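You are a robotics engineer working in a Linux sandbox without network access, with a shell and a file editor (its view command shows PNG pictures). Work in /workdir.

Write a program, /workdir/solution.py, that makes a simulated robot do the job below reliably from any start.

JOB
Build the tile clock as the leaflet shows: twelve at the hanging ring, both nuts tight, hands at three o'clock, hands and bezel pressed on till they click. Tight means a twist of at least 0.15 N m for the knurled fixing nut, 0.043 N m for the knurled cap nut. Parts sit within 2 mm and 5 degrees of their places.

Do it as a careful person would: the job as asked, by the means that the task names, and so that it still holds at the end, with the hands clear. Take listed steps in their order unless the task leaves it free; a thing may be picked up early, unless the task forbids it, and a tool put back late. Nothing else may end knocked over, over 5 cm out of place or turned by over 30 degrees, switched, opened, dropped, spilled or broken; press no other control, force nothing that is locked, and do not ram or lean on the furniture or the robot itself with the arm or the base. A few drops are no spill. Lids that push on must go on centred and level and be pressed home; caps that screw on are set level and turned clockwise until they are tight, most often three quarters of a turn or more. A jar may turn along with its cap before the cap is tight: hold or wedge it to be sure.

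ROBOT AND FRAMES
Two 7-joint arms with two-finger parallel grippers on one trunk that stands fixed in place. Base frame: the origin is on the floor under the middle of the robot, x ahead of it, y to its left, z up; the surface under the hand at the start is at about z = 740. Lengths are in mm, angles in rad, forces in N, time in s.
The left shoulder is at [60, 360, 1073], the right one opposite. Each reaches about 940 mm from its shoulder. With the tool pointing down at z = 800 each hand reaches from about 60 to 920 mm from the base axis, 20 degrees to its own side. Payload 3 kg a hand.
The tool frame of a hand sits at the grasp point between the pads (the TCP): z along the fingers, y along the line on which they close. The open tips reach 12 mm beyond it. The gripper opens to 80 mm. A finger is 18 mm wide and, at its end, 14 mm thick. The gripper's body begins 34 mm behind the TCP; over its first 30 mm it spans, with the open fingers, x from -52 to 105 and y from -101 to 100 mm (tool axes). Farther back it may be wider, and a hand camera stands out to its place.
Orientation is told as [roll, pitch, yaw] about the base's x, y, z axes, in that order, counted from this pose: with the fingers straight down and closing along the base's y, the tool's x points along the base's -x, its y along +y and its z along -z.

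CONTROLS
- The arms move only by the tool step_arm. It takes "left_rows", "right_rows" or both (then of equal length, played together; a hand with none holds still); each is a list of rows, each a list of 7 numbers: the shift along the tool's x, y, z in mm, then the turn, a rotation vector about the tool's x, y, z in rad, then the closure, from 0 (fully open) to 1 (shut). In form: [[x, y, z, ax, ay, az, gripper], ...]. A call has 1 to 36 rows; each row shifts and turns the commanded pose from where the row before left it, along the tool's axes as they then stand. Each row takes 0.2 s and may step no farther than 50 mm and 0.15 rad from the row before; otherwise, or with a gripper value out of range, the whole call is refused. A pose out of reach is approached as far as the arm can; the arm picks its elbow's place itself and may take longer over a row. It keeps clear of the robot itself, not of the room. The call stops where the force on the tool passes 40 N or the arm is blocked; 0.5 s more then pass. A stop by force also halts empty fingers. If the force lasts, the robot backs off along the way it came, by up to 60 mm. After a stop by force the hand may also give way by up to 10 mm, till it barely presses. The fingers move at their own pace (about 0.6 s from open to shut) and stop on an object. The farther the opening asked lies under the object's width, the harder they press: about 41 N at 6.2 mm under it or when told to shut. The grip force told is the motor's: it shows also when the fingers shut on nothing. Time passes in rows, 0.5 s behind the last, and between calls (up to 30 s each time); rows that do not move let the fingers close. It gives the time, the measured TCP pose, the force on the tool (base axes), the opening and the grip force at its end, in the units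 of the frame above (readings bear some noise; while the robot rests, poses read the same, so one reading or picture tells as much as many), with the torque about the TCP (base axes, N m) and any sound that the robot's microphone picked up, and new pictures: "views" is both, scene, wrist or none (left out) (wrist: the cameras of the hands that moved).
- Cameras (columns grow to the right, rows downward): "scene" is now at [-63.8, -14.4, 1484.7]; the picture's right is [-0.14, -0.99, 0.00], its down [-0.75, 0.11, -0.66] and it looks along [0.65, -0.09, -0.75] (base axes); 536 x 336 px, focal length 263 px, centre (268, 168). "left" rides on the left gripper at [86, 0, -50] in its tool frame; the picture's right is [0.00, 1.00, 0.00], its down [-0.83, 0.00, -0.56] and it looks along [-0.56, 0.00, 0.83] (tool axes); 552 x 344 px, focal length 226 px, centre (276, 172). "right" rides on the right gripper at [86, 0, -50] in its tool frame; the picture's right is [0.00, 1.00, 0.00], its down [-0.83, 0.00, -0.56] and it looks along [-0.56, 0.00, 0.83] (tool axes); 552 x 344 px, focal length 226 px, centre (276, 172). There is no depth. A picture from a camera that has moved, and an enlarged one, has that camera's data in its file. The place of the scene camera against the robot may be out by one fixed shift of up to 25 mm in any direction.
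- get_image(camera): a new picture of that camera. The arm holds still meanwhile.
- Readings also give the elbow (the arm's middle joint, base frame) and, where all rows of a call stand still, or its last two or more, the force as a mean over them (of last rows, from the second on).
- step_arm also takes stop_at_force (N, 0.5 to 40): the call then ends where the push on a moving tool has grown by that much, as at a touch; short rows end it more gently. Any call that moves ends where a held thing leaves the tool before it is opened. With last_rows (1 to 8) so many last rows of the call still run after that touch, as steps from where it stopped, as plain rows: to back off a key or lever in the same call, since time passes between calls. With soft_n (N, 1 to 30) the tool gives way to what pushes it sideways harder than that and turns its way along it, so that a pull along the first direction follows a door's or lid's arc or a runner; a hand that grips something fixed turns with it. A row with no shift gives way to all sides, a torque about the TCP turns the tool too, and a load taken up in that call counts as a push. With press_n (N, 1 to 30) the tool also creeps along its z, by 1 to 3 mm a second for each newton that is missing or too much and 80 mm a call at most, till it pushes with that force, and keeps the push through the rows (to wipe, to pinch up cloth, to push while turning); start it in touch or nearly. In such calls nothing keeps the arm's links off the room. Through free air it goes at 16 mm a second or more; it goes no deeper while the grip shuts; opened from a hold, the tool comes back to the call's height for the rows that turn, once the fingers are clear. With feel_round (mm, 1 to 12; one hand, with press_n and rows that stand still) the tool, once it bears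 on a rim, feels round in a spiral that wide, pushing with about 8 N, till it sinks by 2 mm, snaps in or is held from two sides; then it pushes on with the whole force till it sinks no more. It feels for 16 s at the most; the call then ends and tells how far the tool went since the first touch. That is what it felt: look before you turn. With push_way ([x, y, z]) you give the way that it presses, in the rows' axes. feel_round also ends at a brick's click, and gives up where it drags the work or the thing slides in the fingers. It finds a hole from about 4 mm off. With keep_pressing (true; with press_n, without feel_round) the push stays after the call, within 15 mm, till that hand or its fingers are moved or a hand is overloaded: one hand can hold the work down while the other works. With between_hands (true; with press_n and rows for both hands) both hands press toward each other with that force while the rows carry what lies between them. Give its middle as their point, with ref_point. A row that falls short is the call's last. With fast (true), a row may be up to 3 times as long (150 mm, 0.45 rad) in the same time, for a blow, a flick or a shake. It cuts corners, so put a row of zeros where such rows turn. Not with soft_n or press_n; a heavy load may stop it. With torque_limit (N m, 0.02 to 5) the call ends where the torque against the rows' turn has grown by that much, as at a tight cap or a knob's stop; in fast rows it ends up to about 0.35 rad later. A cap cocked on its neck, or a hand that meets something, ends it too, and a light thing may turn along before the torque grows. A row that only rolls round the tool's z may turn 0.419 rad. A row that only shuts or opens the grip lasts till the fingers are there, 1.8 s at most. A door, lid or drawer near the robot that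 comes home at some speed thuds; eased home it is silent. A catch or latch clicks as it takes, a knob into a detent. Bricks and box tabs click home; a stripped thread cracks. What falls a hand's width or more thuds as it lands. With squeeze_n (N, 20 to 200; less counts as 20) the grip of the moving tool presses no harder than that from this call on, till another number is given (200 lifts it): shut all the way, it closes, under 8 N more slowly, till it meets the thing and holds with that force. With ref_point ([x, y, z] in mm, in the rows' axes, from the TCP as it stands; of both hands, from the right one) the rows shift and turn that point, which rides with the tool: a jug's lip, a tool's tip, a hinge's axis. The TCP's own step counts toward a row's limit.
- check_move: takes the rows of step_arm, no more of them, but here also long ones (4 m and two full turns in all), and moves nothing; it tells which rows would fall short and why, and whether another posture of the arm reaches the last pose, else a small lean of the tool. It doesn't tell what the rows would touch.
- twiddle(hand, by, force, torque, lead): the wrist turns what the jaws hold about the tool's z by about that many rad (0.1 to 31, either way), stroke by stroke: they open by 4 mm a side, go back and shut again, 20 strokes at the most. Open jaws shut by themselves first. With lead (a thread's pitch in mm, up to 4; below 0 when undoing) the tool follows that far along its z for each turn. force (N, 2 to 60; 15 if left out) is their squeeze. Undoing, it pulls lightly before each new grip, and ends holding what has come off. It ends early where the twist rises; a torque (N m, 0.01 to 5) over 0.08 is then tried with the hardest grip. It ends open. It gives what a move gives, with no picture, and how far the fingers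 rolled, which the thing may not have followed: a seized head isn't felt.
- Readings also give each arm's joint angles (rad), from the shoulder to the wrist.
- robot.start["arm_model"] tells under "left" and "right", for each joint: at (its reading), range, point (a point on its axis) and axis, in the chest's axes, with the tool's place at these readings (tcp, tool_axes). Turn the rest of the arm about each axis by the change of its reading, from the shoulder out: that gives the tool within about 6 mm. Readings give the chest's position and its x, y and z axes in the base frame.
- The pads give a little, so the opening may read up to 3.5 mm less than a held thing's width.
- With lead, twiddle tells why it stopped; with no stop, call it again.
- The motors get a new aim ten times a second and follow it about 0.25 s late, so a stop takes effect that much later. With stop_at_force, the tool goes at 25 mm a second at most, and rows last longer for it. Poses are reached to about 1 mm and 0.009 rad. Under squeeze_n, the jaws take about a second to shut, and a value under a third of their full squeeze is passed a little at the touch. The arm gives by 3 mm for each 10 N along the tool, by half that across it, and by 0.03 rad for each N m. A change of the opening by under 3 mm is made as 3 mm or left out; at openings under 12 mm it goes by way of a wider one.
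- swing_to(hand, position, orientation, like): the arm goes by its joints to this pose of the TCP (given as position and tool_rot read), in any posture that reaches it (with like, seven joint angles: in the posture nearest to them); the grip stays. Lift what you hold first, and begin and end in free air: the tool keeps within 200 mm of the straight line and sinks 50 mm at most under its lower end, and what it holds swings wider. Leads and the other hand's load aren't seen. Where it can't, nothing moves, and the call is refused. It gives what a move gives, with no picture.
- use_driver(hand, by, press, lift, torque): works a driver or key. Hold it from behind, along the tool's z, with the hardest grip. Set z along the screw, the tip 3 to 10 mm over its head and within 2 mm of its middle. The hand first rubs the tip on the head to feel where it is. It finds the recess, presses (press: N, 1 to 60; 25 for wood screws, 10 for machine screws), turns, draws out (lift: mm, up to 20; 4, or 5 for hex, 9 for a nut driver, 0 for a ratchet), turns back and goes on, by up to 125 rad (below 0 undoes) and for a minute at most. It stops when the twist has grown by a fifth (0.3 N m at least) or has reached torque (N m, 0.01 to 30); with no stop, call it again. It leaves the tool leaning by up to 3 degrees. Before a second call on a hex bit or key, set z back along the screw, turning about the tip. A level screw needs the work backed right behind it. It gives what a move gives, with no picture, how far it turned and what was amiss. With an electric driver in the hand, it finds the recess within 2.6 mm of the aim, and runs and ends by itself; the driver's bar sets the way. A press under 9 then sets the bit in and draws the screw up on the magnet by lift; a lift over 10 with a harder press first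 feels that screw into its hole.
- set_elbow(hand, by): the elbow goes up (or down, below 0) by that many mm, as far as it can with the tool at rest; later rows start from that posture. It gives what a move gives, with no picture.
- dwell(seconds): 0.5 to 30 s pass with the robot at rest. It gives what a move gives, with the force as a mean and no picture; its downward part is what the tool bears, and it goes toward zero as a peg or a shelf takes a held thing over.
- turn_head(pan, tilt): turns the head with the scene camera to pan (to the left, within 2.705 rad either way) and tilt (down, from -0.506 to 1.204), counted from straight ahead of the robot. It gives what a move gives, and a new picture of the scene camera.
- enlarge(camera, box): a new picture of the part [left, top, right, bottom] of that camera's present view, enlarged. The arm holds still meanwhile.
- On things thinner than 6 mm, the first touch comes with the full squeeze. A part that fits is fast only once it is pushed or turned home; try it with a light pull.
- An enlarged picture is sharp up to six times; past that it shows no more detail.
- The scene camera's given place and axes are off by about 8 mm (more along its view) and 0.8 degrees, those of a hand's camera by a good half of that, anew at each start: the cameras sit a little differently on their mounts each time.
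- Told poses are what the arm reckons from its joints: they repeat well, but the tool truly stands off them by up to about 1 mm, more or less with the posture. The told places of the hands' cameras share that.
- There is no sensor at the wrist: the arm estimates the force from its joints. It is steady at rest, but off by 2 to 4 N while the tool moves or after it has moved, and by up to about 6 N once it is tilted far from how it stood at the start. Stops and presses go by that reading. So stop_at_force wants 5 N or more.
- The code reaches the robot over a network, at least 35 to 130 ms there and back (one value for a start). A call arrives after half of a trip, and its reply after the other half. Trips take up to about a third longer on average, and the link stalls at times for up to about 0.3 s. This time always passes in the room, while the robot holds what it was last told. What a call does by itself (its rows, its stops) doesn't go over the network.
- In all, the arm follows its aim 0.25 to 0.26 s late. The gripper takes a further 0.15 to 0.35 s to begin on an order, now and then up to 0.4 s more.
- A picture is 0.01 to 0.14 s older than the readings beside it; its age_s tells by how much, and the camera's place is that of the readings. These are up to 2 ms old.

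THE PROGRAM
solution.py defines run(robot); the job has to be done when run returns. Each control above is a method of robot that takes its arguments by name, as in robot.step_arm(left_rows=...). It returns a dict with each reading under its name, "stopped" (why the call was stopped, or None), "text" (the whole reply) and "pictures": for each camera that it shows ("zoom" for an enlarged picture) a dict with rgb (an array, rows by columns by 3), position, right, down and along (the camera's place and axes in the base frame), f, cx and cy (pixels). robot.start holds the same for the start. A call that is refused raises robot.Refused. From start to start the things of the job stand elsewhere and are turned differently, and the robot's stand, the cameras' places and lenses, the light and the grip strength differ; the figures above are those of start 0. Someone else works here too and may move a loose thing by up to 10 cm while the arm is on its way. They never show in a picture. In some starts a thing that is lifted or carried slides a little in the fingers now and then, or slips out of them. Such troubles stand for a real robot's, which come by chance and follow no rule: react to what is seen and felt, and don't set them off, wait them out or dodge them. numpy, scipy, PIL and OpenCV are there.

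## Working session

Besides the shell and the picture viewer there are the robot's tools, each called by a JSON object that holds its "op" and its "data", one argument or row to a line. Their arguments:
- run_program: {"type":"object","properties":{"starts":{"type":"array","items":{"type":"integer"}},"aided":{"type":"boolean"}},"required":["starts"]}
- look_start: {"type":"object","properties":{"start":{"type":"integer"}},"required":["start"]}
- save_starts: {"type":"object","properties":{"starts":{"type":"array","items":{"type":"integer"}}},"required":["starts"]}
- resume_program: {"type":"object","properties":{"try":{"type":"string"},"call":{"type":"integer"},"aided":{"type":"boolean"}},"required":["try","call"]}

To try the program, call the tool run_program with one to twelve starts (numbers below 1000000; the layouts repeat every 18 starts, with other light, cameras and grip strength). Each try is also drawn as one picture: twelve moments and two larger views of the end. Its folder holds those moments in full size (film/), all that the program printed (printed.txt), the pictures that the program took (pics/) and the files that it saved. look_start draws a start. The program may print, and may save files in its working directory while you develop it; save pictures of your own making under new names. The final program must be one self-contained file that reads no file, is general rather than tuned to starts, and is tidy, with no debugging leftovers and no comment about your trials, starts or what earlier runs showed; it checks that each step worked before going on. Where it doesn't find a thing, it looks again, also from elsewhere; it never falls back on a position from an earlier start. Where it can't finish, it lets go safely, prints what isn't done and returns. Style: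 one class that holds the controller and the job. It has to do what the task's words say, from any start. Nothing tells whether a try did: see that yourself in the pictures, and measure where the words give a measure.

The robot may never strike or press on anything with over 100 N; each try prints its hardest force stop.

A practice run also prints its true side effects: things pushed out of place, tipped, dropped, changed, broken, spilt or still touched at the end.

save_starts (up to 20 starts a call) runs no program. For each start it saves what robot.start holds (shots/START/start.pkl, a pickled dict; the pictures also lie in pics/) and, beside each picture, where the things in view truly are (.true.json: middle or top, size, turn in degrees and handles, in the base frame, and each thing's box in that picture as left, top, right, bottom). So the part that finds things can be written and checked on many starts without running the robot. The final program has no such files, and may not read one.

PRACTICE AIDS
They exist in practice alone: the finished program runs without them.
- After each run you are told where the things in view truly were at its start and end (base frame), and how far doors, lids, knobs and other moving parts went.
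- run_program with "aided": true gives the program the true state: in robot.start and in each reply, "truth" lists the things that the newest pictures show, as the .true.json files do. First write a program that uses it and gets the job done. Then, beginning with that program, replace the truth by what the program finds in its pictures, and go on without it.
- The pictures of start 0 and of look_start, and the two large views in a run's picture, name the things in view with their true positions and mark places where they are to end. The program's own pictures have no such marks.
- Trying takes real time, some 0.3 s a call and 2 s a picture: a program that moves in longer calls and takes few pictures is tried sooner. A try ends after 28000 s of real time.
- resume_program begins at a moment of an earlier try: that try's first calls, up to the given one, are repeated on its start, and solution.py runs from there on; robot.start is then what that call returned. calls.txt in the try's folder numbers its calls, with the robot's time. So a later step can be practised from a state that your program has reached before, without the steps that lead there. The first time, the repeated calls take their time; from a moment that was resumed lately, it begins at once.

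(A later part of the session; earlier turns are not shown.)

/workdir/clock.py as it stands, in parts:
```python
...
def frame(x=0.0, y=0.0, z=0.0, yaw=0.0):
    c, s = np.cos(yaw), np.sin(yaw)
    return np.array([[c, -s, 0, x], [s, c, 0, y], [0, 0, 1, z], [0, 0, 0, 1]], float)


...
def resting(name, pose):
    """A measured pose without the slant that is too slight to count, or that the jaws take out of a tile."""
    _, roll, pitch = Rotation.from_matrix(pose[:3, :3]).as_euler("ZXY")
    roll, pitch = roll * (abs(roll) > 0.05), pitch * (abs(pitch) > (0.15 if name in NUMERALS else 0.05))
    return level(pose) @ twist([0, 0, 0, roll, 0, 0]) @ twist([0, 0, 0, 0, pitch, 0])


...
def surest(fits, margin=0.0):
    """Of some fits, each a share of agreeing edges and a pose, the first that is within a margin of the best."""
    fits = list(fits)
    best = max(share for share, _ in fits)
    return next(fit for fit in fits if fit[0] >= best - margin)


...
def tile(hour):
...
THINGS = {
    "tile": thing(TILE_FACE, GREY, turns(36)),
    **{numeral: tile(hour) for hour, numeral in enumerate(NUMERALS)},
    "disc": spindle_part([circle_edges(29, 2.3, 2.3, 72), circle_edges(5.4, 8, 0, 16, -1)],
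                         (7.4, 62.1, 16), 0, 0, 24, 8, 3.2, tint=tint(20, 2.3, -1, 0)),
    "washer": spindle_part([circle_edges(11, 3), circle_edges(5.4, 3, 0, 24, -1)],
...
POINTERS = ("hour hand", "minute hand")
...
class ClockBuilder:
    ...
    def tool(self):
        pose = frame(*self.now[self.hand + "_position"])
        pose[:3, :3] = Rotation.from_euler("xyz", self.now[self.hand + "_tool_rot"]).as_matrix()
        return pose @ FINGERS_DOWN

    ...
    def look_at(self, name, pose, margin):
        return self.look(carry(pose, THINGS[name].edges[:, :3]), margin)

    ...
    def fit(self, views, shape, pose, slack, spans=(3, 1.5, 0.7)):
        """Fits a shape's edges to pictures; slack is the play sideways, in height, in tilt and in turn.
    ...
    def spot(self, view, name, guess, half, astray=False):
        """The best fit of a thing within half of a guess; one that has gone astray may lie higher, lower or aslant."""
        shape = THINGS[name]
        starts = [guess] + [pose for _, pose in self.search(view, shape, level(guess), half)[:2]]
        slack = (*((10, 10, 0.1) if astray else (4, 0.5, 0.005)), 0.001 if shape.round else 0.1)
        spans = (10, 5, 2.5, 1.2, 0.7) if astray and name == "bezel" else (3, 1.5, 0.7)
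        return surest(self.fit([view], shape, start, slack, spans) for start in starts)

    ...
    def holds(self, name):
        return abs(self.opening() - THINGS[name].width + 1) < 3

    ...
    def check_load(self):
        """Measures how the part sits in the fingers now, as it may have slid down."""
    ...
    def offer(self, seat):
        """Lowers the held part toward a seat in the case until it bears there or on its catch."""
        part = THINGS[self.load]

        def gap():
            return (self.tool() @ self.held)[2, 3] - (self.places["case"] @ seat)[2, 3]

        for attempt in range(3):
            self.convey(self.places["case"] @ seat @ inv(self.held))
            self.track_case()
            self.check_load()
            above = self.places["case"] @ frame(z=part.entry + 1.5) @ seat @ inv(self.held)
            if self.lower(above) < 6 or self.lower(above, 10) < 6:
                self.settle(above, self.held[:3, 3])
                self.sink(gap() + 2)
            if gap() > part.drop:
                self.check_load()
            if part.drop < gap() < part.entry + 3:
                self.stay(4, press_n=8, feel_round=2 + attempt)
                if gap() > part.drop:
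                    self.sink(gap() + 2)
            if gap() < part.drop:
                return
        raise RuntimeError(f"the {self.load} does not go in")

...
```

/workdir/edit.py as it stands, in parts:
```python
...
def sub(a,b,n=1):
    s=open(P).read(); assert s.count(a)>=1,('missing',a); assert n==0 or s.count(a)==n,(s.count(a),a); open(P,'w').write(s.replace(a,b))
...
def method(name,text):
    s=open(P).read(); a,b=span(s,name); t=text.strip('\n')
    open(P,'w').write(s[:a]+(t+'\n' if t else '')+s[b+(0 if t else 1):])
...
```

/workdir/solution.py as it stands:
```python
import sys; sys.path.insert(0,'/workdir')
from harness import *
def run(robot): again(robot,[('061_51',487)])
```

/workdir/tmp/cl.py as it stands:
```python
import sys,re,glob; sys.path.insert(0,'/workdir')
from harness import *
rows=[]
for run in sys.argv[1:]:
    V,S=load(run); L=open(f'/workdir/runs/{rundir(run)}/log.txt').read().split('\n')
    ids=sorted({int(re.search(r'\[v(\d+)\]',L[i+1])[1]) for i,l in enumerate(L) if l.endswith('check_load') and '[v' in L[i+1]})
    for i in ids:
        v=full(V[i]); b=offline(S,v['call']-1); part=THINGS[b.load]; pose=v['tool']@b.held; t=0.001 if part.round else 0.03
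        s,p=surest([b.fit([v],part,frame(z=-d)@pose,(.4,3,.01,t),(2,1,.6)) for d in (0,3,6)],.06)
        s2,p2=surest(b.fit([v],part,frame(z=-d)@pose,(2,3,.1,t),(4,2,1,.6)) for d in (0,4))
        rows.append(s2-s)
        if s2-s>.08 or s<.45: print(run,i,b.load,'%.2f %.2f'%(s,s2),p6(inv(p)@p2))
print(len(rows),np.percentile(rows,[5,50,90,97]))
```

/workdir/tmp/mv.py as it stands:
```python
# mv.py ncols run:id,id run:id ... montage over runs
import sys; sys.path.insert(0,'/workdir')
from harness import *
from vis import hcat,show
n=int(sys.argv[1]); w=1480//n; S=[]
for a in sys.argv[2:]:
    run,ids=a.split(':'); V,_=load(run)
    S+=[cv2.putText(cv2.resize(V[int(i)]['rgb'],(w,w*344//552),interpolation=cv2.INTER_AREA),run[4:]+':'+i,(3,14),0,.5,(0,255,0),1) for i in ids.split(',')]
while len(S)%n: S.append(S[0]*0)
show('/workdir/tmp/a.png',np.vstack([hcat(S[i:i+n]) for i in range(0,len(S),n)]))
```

```bash
cd /workdir && time python3 tmp/cl.py 061_42 061_43 061_44 061_45 061_46 061_47 061_48 061_49 061_50 061_51 061_52 061_53 2>&1 | cut -c1-100
```

```text
061_42 126 fixing nut 0.72 0.80 (0.8 -0.0 -0.6|0.0|-0.1 0.7)
061_43 87 V 0.56 0.74 (-0.1 -2.8 -1.3|0.0|0.3 0.0)
061_43 88 V 0.62 0.72 (-0.2 -2.9 -1.4|0.2|-0.1 0.1)
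061_43 90 V 0.59 0.80 (-0.2 -2.8 -1.4|0.0|-0.4 0.0)
061_43 91 V 0.52 0.73 (-0.2 -2.7 -1.4|-0.2|-0.5 0.3)
061_43 93 V 0.59 0.80 (-0.2 -2.6 -1.3|-0.2|-0.4 0.2)
061_43 94 V 0.40 0.40 (-0.3 -1.6 0.2|-0.6|-5.7 1.7)
061_43 123 X 0.54 0.70 (-0.5 -3.2 1.6|-1.6|-1.4 -0.9)
061_43 180 cap nut 0.82 0.91 (0.2 -1.5 -1.0|-0.0|-2.4 -0.8)
061_44 160 hour hand 0.50 0.80 (1.0 -0.1 -1.2|-0.2|0.2 4.5)
061_44 169 minute hand 0.68 0.90 (0.1 -0.0 -0.1|0.1|-0.8 2.8)
061_45 52 III 0.71 0.92 (-0.8 -4.5 2.7|-1.6|-1.1 -1.4)
061_45 99 V 0.34 0.48 (-0.0 -0.9 -0.3|-0.7|-2.6 0.4)
061_45 176 hour hand 0.83 0.92 (0.7 0.0 -0.4|0.0|-1.1 -0.1)
061_45 177 hour hand 0.58 0.86 (0.2 -0.0 -0.6|0.4|-0.8 3.8)
061_45 199 cap nut 0.82 0.90 (-0.4 -0.7 -0.3|0.0|-1.3 3.1)
061_46 76 I 0.62 0.71 (0.4 1.4 -0.7|0.7|2.8 -0.2)
061_46 105 V 0.39 0.45 (-0.0 -0.5 -0.0|-1.0|-2.7 0.4)
061_46 108 V 0.46 0.57 (0.2 0.4 -0.2|0.8|2.2 -1.2)
061_46 111 V 0.40 0.45 (-0.0 -0.6 -0.0|-1.0|-3.0 0.3)
061_46 195 hour hand 0.76 0.84 (1.4 -0.0 -0.7|-0.0|0.0 -0.2)
061_46 207 minute hand 0.61 0.79 (0.6 -0.1 -0.7|-0.0|-0.3 3.7)
061_46 210 minute hand 0.41 0.44 (-1.6 -0.0 0.3|0.0|-0.8 -2.5)
061_46 229 minute hand 0.78 0.86 (-0.6 -0.0 0.3|-0.0|-0.2 1.5)
061_47 150 hour hand 0.45 0.78 (0.4 0.1 -0.9|0.3|0.4 3.7)
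061_48 165 hour hand 0.43 0.55 (1.4 0.1 -1.0|1.2|0.8 3.1)
061_49 149 hour hand 0.45 0.74 (0.5 -0.1 -0.9|-0.1|-0.1 4.3)
061_49 158 minute hand 0.80 0.95 (0.2 0.0 -0.2|-0.2|1.1 1.3)
061_50 99 V 0.45 0.54 (0.2 0.0 -0.1|0.2|-0.3 -1.0)
061_50 157 hour hand 0.59 0.89 (1.2 0.0 -0.9|0.0|0.1 1.9)
061_50 166 minute hand 0.72 0.80 (0.9 0.0 -0.5|-0.1|-0.1 2.1)
061_50 168 minute hand 0.68 0.81 (1.8 -0.0 -1.1|0.0|0.1 1.4)
061_50 169 minute hand 0.55 0.78 (0.9 0.1 -0.5|-0.0|0.2 3.8)
061_50 172 minute hand 0.46 0.69 (1.3 -0.1 -0.6|0.4|0.8 2.7)
061_51 118 IIII 0.65 0.80 (-0.6 -3.0 2.0|-1.0|-0.7 -1.2)
061_52 147 fixing nut 0.76 0.86 (0.6 0.1 -0.4|0.0|0.6 0.4)
061_53 64 VI 0.75 0.94 (-0.5 3.7 2.3|1.2|1.1 -1.0)
061_53 178 minute hand 0.30 0.44 (0.2 1.5 -0.3|-1.4|-0.3 -0.6)
276 [-0.04  0.    0.09  0.22]
real	0m38.938s
user	0m38.560s
sys	0m0.478s
```

```bash
cd /workdir && grep -n "fetch V$\|fetch VII$" runs/061_start45/log.txt runs/061_start46/log.txt; awk '/ fetch V$/{p=1} / fetch VII$/{p=0} p' runs/061_start45/log.txt | grep -v "travel\|track_case\| case \|settle" | cut -c1-170 | head -70
```

```text
runs/061_start45/log.txt:557:  #296 t406 r324 R fetch V
runs/061_start45/log.txt:712:  #355 t519 r449 R fetch V
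runs/061_start45/log.txt:753:  #380 t545 r470 R fetch VII
runs/061_start46/log.txt:587:  #292 t359 r274 R fetch V
runs/061_start46/log.txt:698:  #333 t418 r317 R fetch V
runs/061_start46/log.txt:854:  #391 t530 r435 R fetch V
runs/061_start46/log.txt:898:  #420 t562 r461 L fetch VII
  #296 t406 r324 R fetch V
   plan 13.31 right (0.0 7.0 17.0|-90.0|0.0 0.0)
   #296 t406 r324 R pick V (0.0 7.0 17.0|-90.0|0.0 0.0)
    #301 t412 r327 R glance V
      fit [v89] V 0.92 (851.3 -372.2 740.6|17.8|-0.2 -0.1) d (1.9 -0.0 0.9|-1.7|-0.1 0.0)
      fit [v89] V 0.89 (851.3 -372.2 740.6|17.7|-0.2 -0.0) d (-1.2 -0.0 0.9|-1.7|-0.2 -0.0)
     identify v89 V
    lower (849.2 -365.5 767.6|-72.2|0.0 0.0) -> -0.78
    fit [v89 v90] V 0.93 (851.4 -372.3 740.2|17.8|-0.2 -0.1) d (0.0 -0.2 -0.4|-0.0|0.0 0.0)
    fit [v89 v90] V 0.92 (851.4 -372.4 740.0|17.8|-0.2 0.1) d (0.0 -0.3 -0.6|-0.1|0.0 0.2)
    lower (849.2 -365.6 757.2|-72.2|0.0 0.0) -> 1.15
    held (6.7 -0.0 -16.6|90.1|0.2 -0.3) w 48.80 32.90
   #308 t421 r334 R offer (-56.3 -32.5 -4.0|-150.0|0.0 0.0)
    #308 t421 r334 R convey (642.4 -90.0 775.8|116.3|-0.3 -0.2)
     fit [v91] shape 0.84 (697.7 -54.7 763.4|-3.5|-0.0 -0.0) d (0.1 0.2 -0.2|0.1|-0.0 -0.0)
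    #310 t428 r341 R check_load
     fit [v92] V 0.66 (640.0 -83.3 777.4|-153.9|0.1 0.3) d (0.1 -0.1 -0.0|0.1|0.2 -0.0)
     fit [v92] V 0.03 (639.9 -83.3 774.6|-152.2|0.1 0.6) d (0.1 -0.1 0.2|1.8|0.1 0.3)
     fit [v92] V 0.08 (639.8 -83.4 772.3|-156.4|0.2 -0.1) d (0.2 -0.1 0.9|-2.3|0.2 -0.3)
     held (6.8 0.1 -16.6|90.3|0.4 -0.3) w 48.80 33.00
    lower (642.6 -89.9 781.4|116.3|-0.3 -0.4) -> 0.27
    #315 t432 r346 R sink 7.96
      #316 step_arm {'stop_at_force': 7} (644.0 -90.1 781.7|116.3|-0.6 -0.3) F [1.5, 1.6, -0.9] w 48.80 | row 2 (right hand): the force on the tool changed by as much as 
     lower (643.0 -89.9 773.9|116.3|-0.6 -0.3) -> 7.76
    #316 t433 r347 R check_load
     fit [v93] V 0.45 (641.1 -84.0 765.1|-153.9|-0.7 -0.0) d (0.0 0.1 -0.0|-0.5|-0.9 -0.4)
     fit [v93] V 0.17 (641.0 -83.9 759.9|-153.7|0.4 0.3) d (0.1 -0.0 -2.2|-0.3|0.2 -0.1)
     fit [v93] V 0.22 (640.8 -84.1 759.9|-154.5|0.1 0.4) d (0.3 0.0 0.8|-1.1|-0.0 0.1)
     held (6.6 0.1 -16.6|89.8|-0.5 -0.7) w 48.80 33.00
    #318 step_arm {'press_n': 8, 'feel_round': 2} (644.6 -88.5 780.7|118.7|-0.8 0.2) F [2.2, 0.5, 3.4] w 48.80 | None | heard None 
    #318 t450 r365 R convey (642.4 -89.6 776.0|116.8|-0.7 0.5)
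     fit [v94] shape 0.82 (698.1 -54.9 763.3|-3.5|0.0 -0.0) d (0.4 -0.2 -0.2|-0.0|0.0 -0.0)
    #320 t451 r367 R check_load
     fit [v95] V 0.68 (637.2 -83.3 773.6|-153.2|-0.2 -0.1) d (-0.0 -0.2 -0.1|0.4|0.5 0.3)
     fit [v95] V 0.09 (637.2 -83.6 768.6|-155.6|-0.5 -0.7) d (0.1 0.0 -2.1|-2.0|0.1 -0.2)
     fit [v95] V 0.09 (637.2 -83.6 768.6|-155.7|-0.5 -0.7) d (0.1 -0.0 0.9|-2.0|0.1 -0.2)
     held (6.9 0.1 -16.7|90.2|0.0 -0.3) w 48.80 32.90
    lower (642.9 -90.1 781.5|116.3|-0.3 -0.0) -> 0.60
    #323 t454 r369 R sink 8.04
      #324 step_arm {'stop_at_force': 7} (643.1 -89.6 781.9|116.0|-0.4 0.3) F [0.5, 0.6, 0.4] w 48.80 | row 2 (right hand): the force on the tool changed by as much as wa
     lower (642.7 -90.3 774.1|116.0|-0.4 0.5) -> 7.84
    #324 t455 r370 R check_load
     fit [v96] V 0.46 (640.2 -83.6 765.2|-154.3|-0.4 -0.2) d (0.0 0.1 -0.0|-0.6|-0.8 -0.3)
     fit [v96] V 0.03 (640.3 -83.5 761.8|-155.9|0.2 -0.3) d (-0.1 0.1 -0.4|-2.1|-0.2 -0.4)
     fit [v96] V 0.21 (639.9 -83.8 759.7|-153.7|0.3 0.4) d (0.4 0.1 0.5|0.1|-0.1 0.3)
     held (6.8 0.1 -16.7|89.7|-0.8 -0.6) w 48.80 32.70
    #326 step_arm {'press_n': 8, 'feel_round': 3} (640.3 -92.2 779.2|118.9|-0.5 -0.5) F [2.6, 5.1, 5.8] w 48.80 | None | heard None 
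    #326 t472 r392 R convey (642.8 -89.8 776.1|116.8|-0.6 0.8)
     fit [v97] shape 0.81 (695.3 -58.5 763.7|-3.0|0.0 -0.0) d (-2.6 -3.7 0.2|0.5|0.0 -0.0)
    #328 t473 r395 R check_load
     fit [v98] V 0.66 (638.3 -86.2 773.6|-153.4|-0.6 -0.1) d (-0.1 0.1 1.0|1.0|-0.9 0.3)
     fit [v98] V 0.07 (637.9 -86.3 768.2|-155.8|0.4 -0.3) d (0.3 0.1 -1.4|-1.4|0.1 0.0)
     fit [v98] V 0.07 (638.1 -86.1 768.1|-155.2|0.3 -0.5) d (-0.0 -0.0 1.5|-0.8|-0.0 -0.1)
     held (6.6 0.0 -15.7|90.6|-1.6 -0.3) w 48.80 33.10
    lower (640.1 -93.6 781.1|116.4|-0.3 1.6) -> 0.61
    #332 t476 r399 R sink 7.90
      #333 step_arm {'stop_at_force': 7} (640.4 -93.3 781.5|116.4|-0.7 1.7) F [-1.7, 1.4, 0.4] w 48.80 | row 2 (right hand): the force on the tool changed by as much as w
     lower (640.0 -93.4 773.6|116.5|-0.6 1.7) -> 7.90
    #333 t477 r401 R check_load
     fit [v99] V 0.34 (637.8 -87.7 765.5|-153.4|-0.2 0.3) d (0.0 -0.0 -0.1|-0.5|-0.3 -0.0)
     fit [v99] V 0.34 (637.7 -87.7 765.4|-153.4|-0.1 0.3) d (0.0 -0.1 2.8|-0.5|-0.2 -0.1)
     fit [v99] V 0.21 (637.8 -87.7 759.7|-153.2|0.1 0.3) d (0.0 -0.0 0.1|-0.3|-0.0 -0.1)
      fit [v99] V 0.48 (637.5 -87.0 765.4|-154.8|-3.2 1.3) d (-0.1 -0.7 -0.2|-1.9|-3.3 0.9)
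     held (7.4 -0.0 -15.8|88.7|-4.9 0.5) w 48.80 33.30
    #335 step_arm {'press_n': 8, 'feel_round': 4} (640.0 -93.0 780.1|118.7|-0.3 1.8) F [-3.5, -3.2, 8.7] w 48.80 | None | heard None 
    !! offer the V does not go in (640.0 -93.0 780.1|118.7|-0.3 1.8) [-0.072, 0.81, 0.536, 1.812, -0.663, 0.7, -1.22] 
V: the V does not go in
 #335 t494 r425 R recover V
  #335 t494 r425 R let_go
   #336 t496 r427 R set_down (520.0 -120.0 739.5|-152.5|0.0 0.0)
```

```bash
cd /workdir && python3 tmp/mv.py 2 061_45:92,93,96,99 && sed -n 135,282p clock.py | grep -n -i "tile" | cut -c1-190
```

```text
29:    edges = np.vstack([polygon_edges(stroke, TILE_HEIGHT, 3.5, -0.55) for stroke in strokes(numeral)])
47:def tile(hour):
49:    return thing(np.vstack([TILE_FACE, polygon_edges(TILE, TILE_HEIGHT, 3, TILE_HEIGHT), numeral]), GREY, turns(36),
50:                 np.vstack([TILE_FACE[:, :3], grid((-12, 0, 12), (-5, 5), (TILE_HEIGHT,))]), marks=numeral,
51:                 handles=[(x, y, TILE_HEIGHT) for x, y in ((3, 0), (16, 10), (16, -10), (-14, 0))],
52:                 ink=inked(NUMERALS[hour], FACE_POINTS), rise=10, top=TILE_HEIGHT,
76:TILE = wedge(40.15, 89.83, 1.75)
77:TILE_FACE = polygon_edges(TILE, TILE_HEIGHT, 3)
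78:FACE_POINTS = grid(np.arange(-2, 17, 0.5), np.arange(-13, 13.1, 0.5), (TILE_HEIGHT + 0.3,))
87:    "tile": thing(TILE_FACE, GREY, turns(36)),
88:    **{numeral: tile(hour) for hour, numeral in enumerate(NUMERALS)},
```

View /workdir/tmp/a.png

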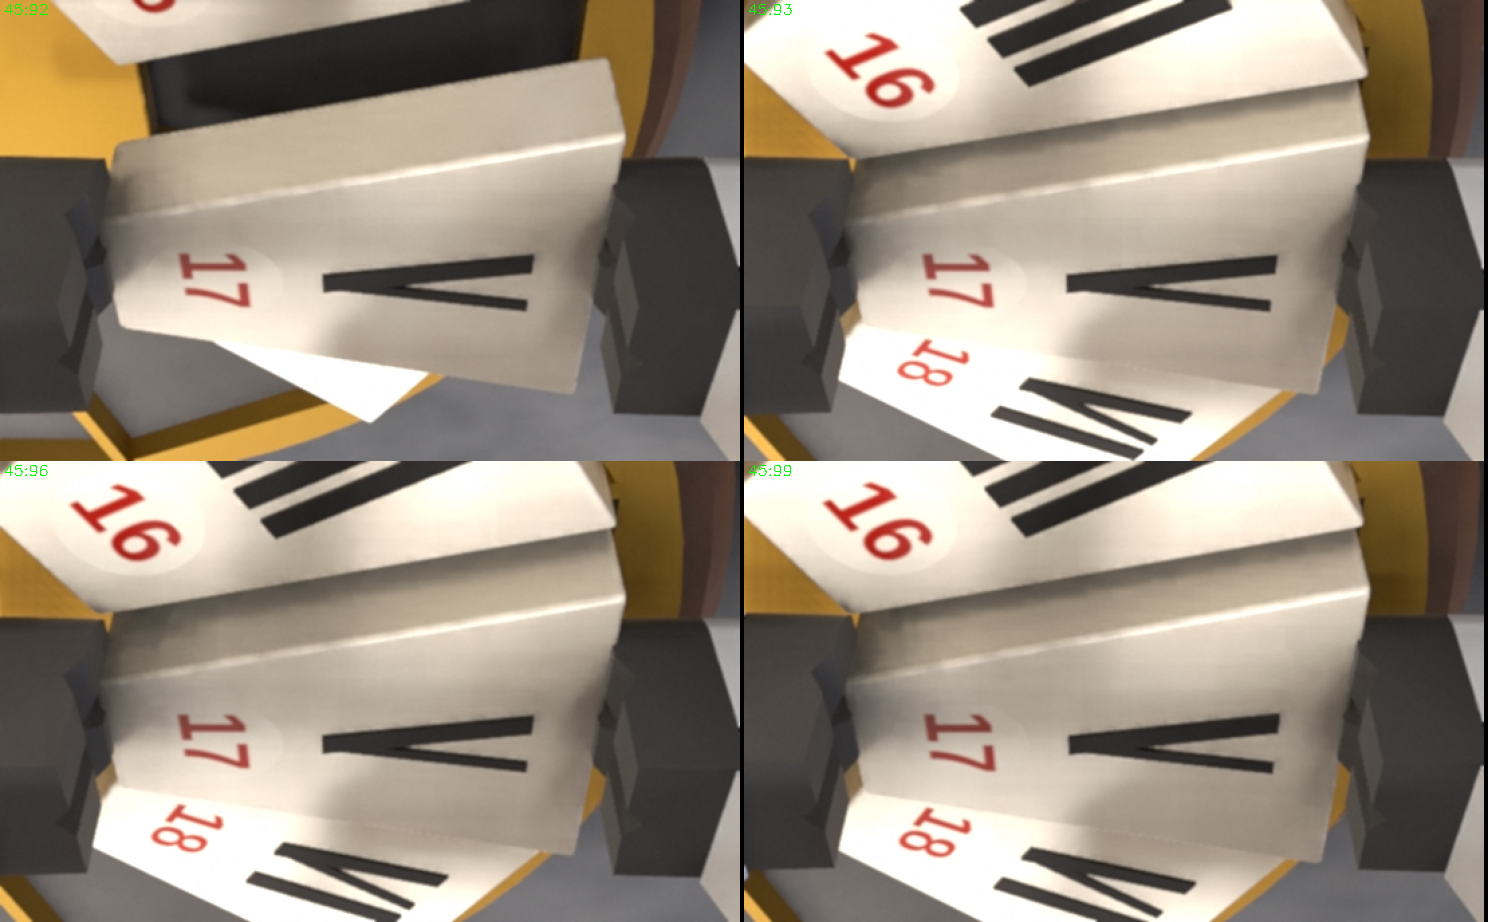

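```bash
cd /workdir && cp clock.py tmp/clock_c10a.py && cat edit.py | head -30 && cat > tmp/e.py <<'EOF'
import sys; sys.path.insert(0,'/workdir')
from edit import *
method('check_load','''    def check_load(self, hanging=True):
        """Measures how the part sits in the fingers: it may have slid down and, where it hangs free, show any shift."""
        part = THINGS[self.load]
        if not self.holds(self.load):
            raise RuntimeError(f"the {self.load} is out of the fingers")
        if self.load == "bezel":
            return
        view = self.look_at(self.load, frame(z=-2) @ self.tool() @ self.held, 8)
        pose, turn = view["tool"] @ self.held, 0.001 if part.round else 0.03
        fits = [surest((self.fit([view], part, frame(z=-drop) @ pose, (0.4, 3, 0.01, turn), (2, 1, 0.6))
                        for drop in (0, 3, 6)), 0.06)]
        if hanging:
            fits.append(surest(self.fit([view], part, frame(z=-drop) @ pose, (2, 3, 0.1, turn), (4, 2, 1, 0.6))
                               for drop in (0, 4)))
        if max(share for share, _ in fits) < 0.4 and self.load not in POINTERS:
            fits.append(self.spot(view, self.load, pose, 10, astray=True))
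        share, pose = surest(fits, 0.15)
        if share > 0.4:
            self.held = inv(view["tool"]) @ pose
''')
sub('''            if gap() > part.drop:
                self.check_load()
''','''            if gap() > part.drop:
                self.check_load(hanging=False)
''')
sub('''"""A measured pose without the slant that is too slight to count, or that the jaws take out of a tile."""''',
    '''"""A measured pose without any slant that is too slight to count."""''')
EOF
python3 tmp/e.py; diff tmp/clock_c10a.py clock.py | head -60
```

```text
"""helpers for editing clock.py: sub(old,new), method(name,text) replaces a method, after(name,text) inserts"""
import re
P='/workdir/clock.py'
def sub(a,b,n=1):
    s=open(P).read(); assert s.count(a)>=1,('missing',a); assert n==0 or s.count(a)==n,(s.count(a),a); open(P,'w').write(s.replace(a,b))
def span(s,name):
    m=re.search(r'(    @staticmethod\n)?    def '+name+r'\(',s); assert m,name
    e=re.search(r'\n\n(    def |    @|    # ---|\ndef )',s[m.end():]); return m.start(),m.end()+e.start()+1
def method(name,text):
    s=open(P).read(); a,b=span(s,name); t=text.strip('\n')
    open(P,'w').write(s[:a]+(t+'\n' if t else '')+s[b+(0 if t else 1):])
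def after(name,text):
    s=open(P).read(); a,b=span(s,name); open(P,'w').write(s[:b]+'\n'+text.strip('\n')+'\n'+s[b:])
92c92
<     """A measured pose without the slant that is too slight to count, or that the jaws take out of a tile."""
---
>     """A measured pose without any slant that is too slight to count."""
1049,1050c1049,1050
<     def check_load(self):
<         """Measures how the part sits in the fingers now, as it may have slid down."""
---
>     def check_load(self, hanging=True):
>         """Measures how the part sits in the fingers: it may have slid down and, where it hangs free, show any shift."""
1057,1058c1057,1062
<         pose, slack = view["tool"] @ self.held, (0.4, 3, 0.01, 0.001 if part.round else 0.03)
<         fits = [self.fit([view], part, frame(z=-drop) @ pose, slack, (2, 1, 0.6)) for drop in (0, 3, 6)]
---
>         pose, turn = view["tool"] @ self.held, 0.001 if part.round else 0.03
>         fits = [surest((self.fit([view], part, frame(z=-drop) @ pose, (0.4, 3, 0.01, turn), (2, 1, 0.6))
>                         for drop in (0, 3, 6)), 0.06)]
>         if hanging:
>             fits.append(surest(self.fit([view], part, frame(z=-drop) @ pose, (2, 3, 0.1, turn), (4, 2, 1, 0.6))
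>                                for drop in (0, 4)))
1061c1065
<         share, pose = surest(fits, 0.06)
---
>         share, pose = surest(fits, 0.15)
1100c1104
<                 self.check_load()
---
>                 self.check_load(hanging=False)
```

```bash
cd /workdir && cp clock.py solution.py && cp clock.py tmp/clock_run063.py && python3 -c "import solution"
```

```text
(no output)
```

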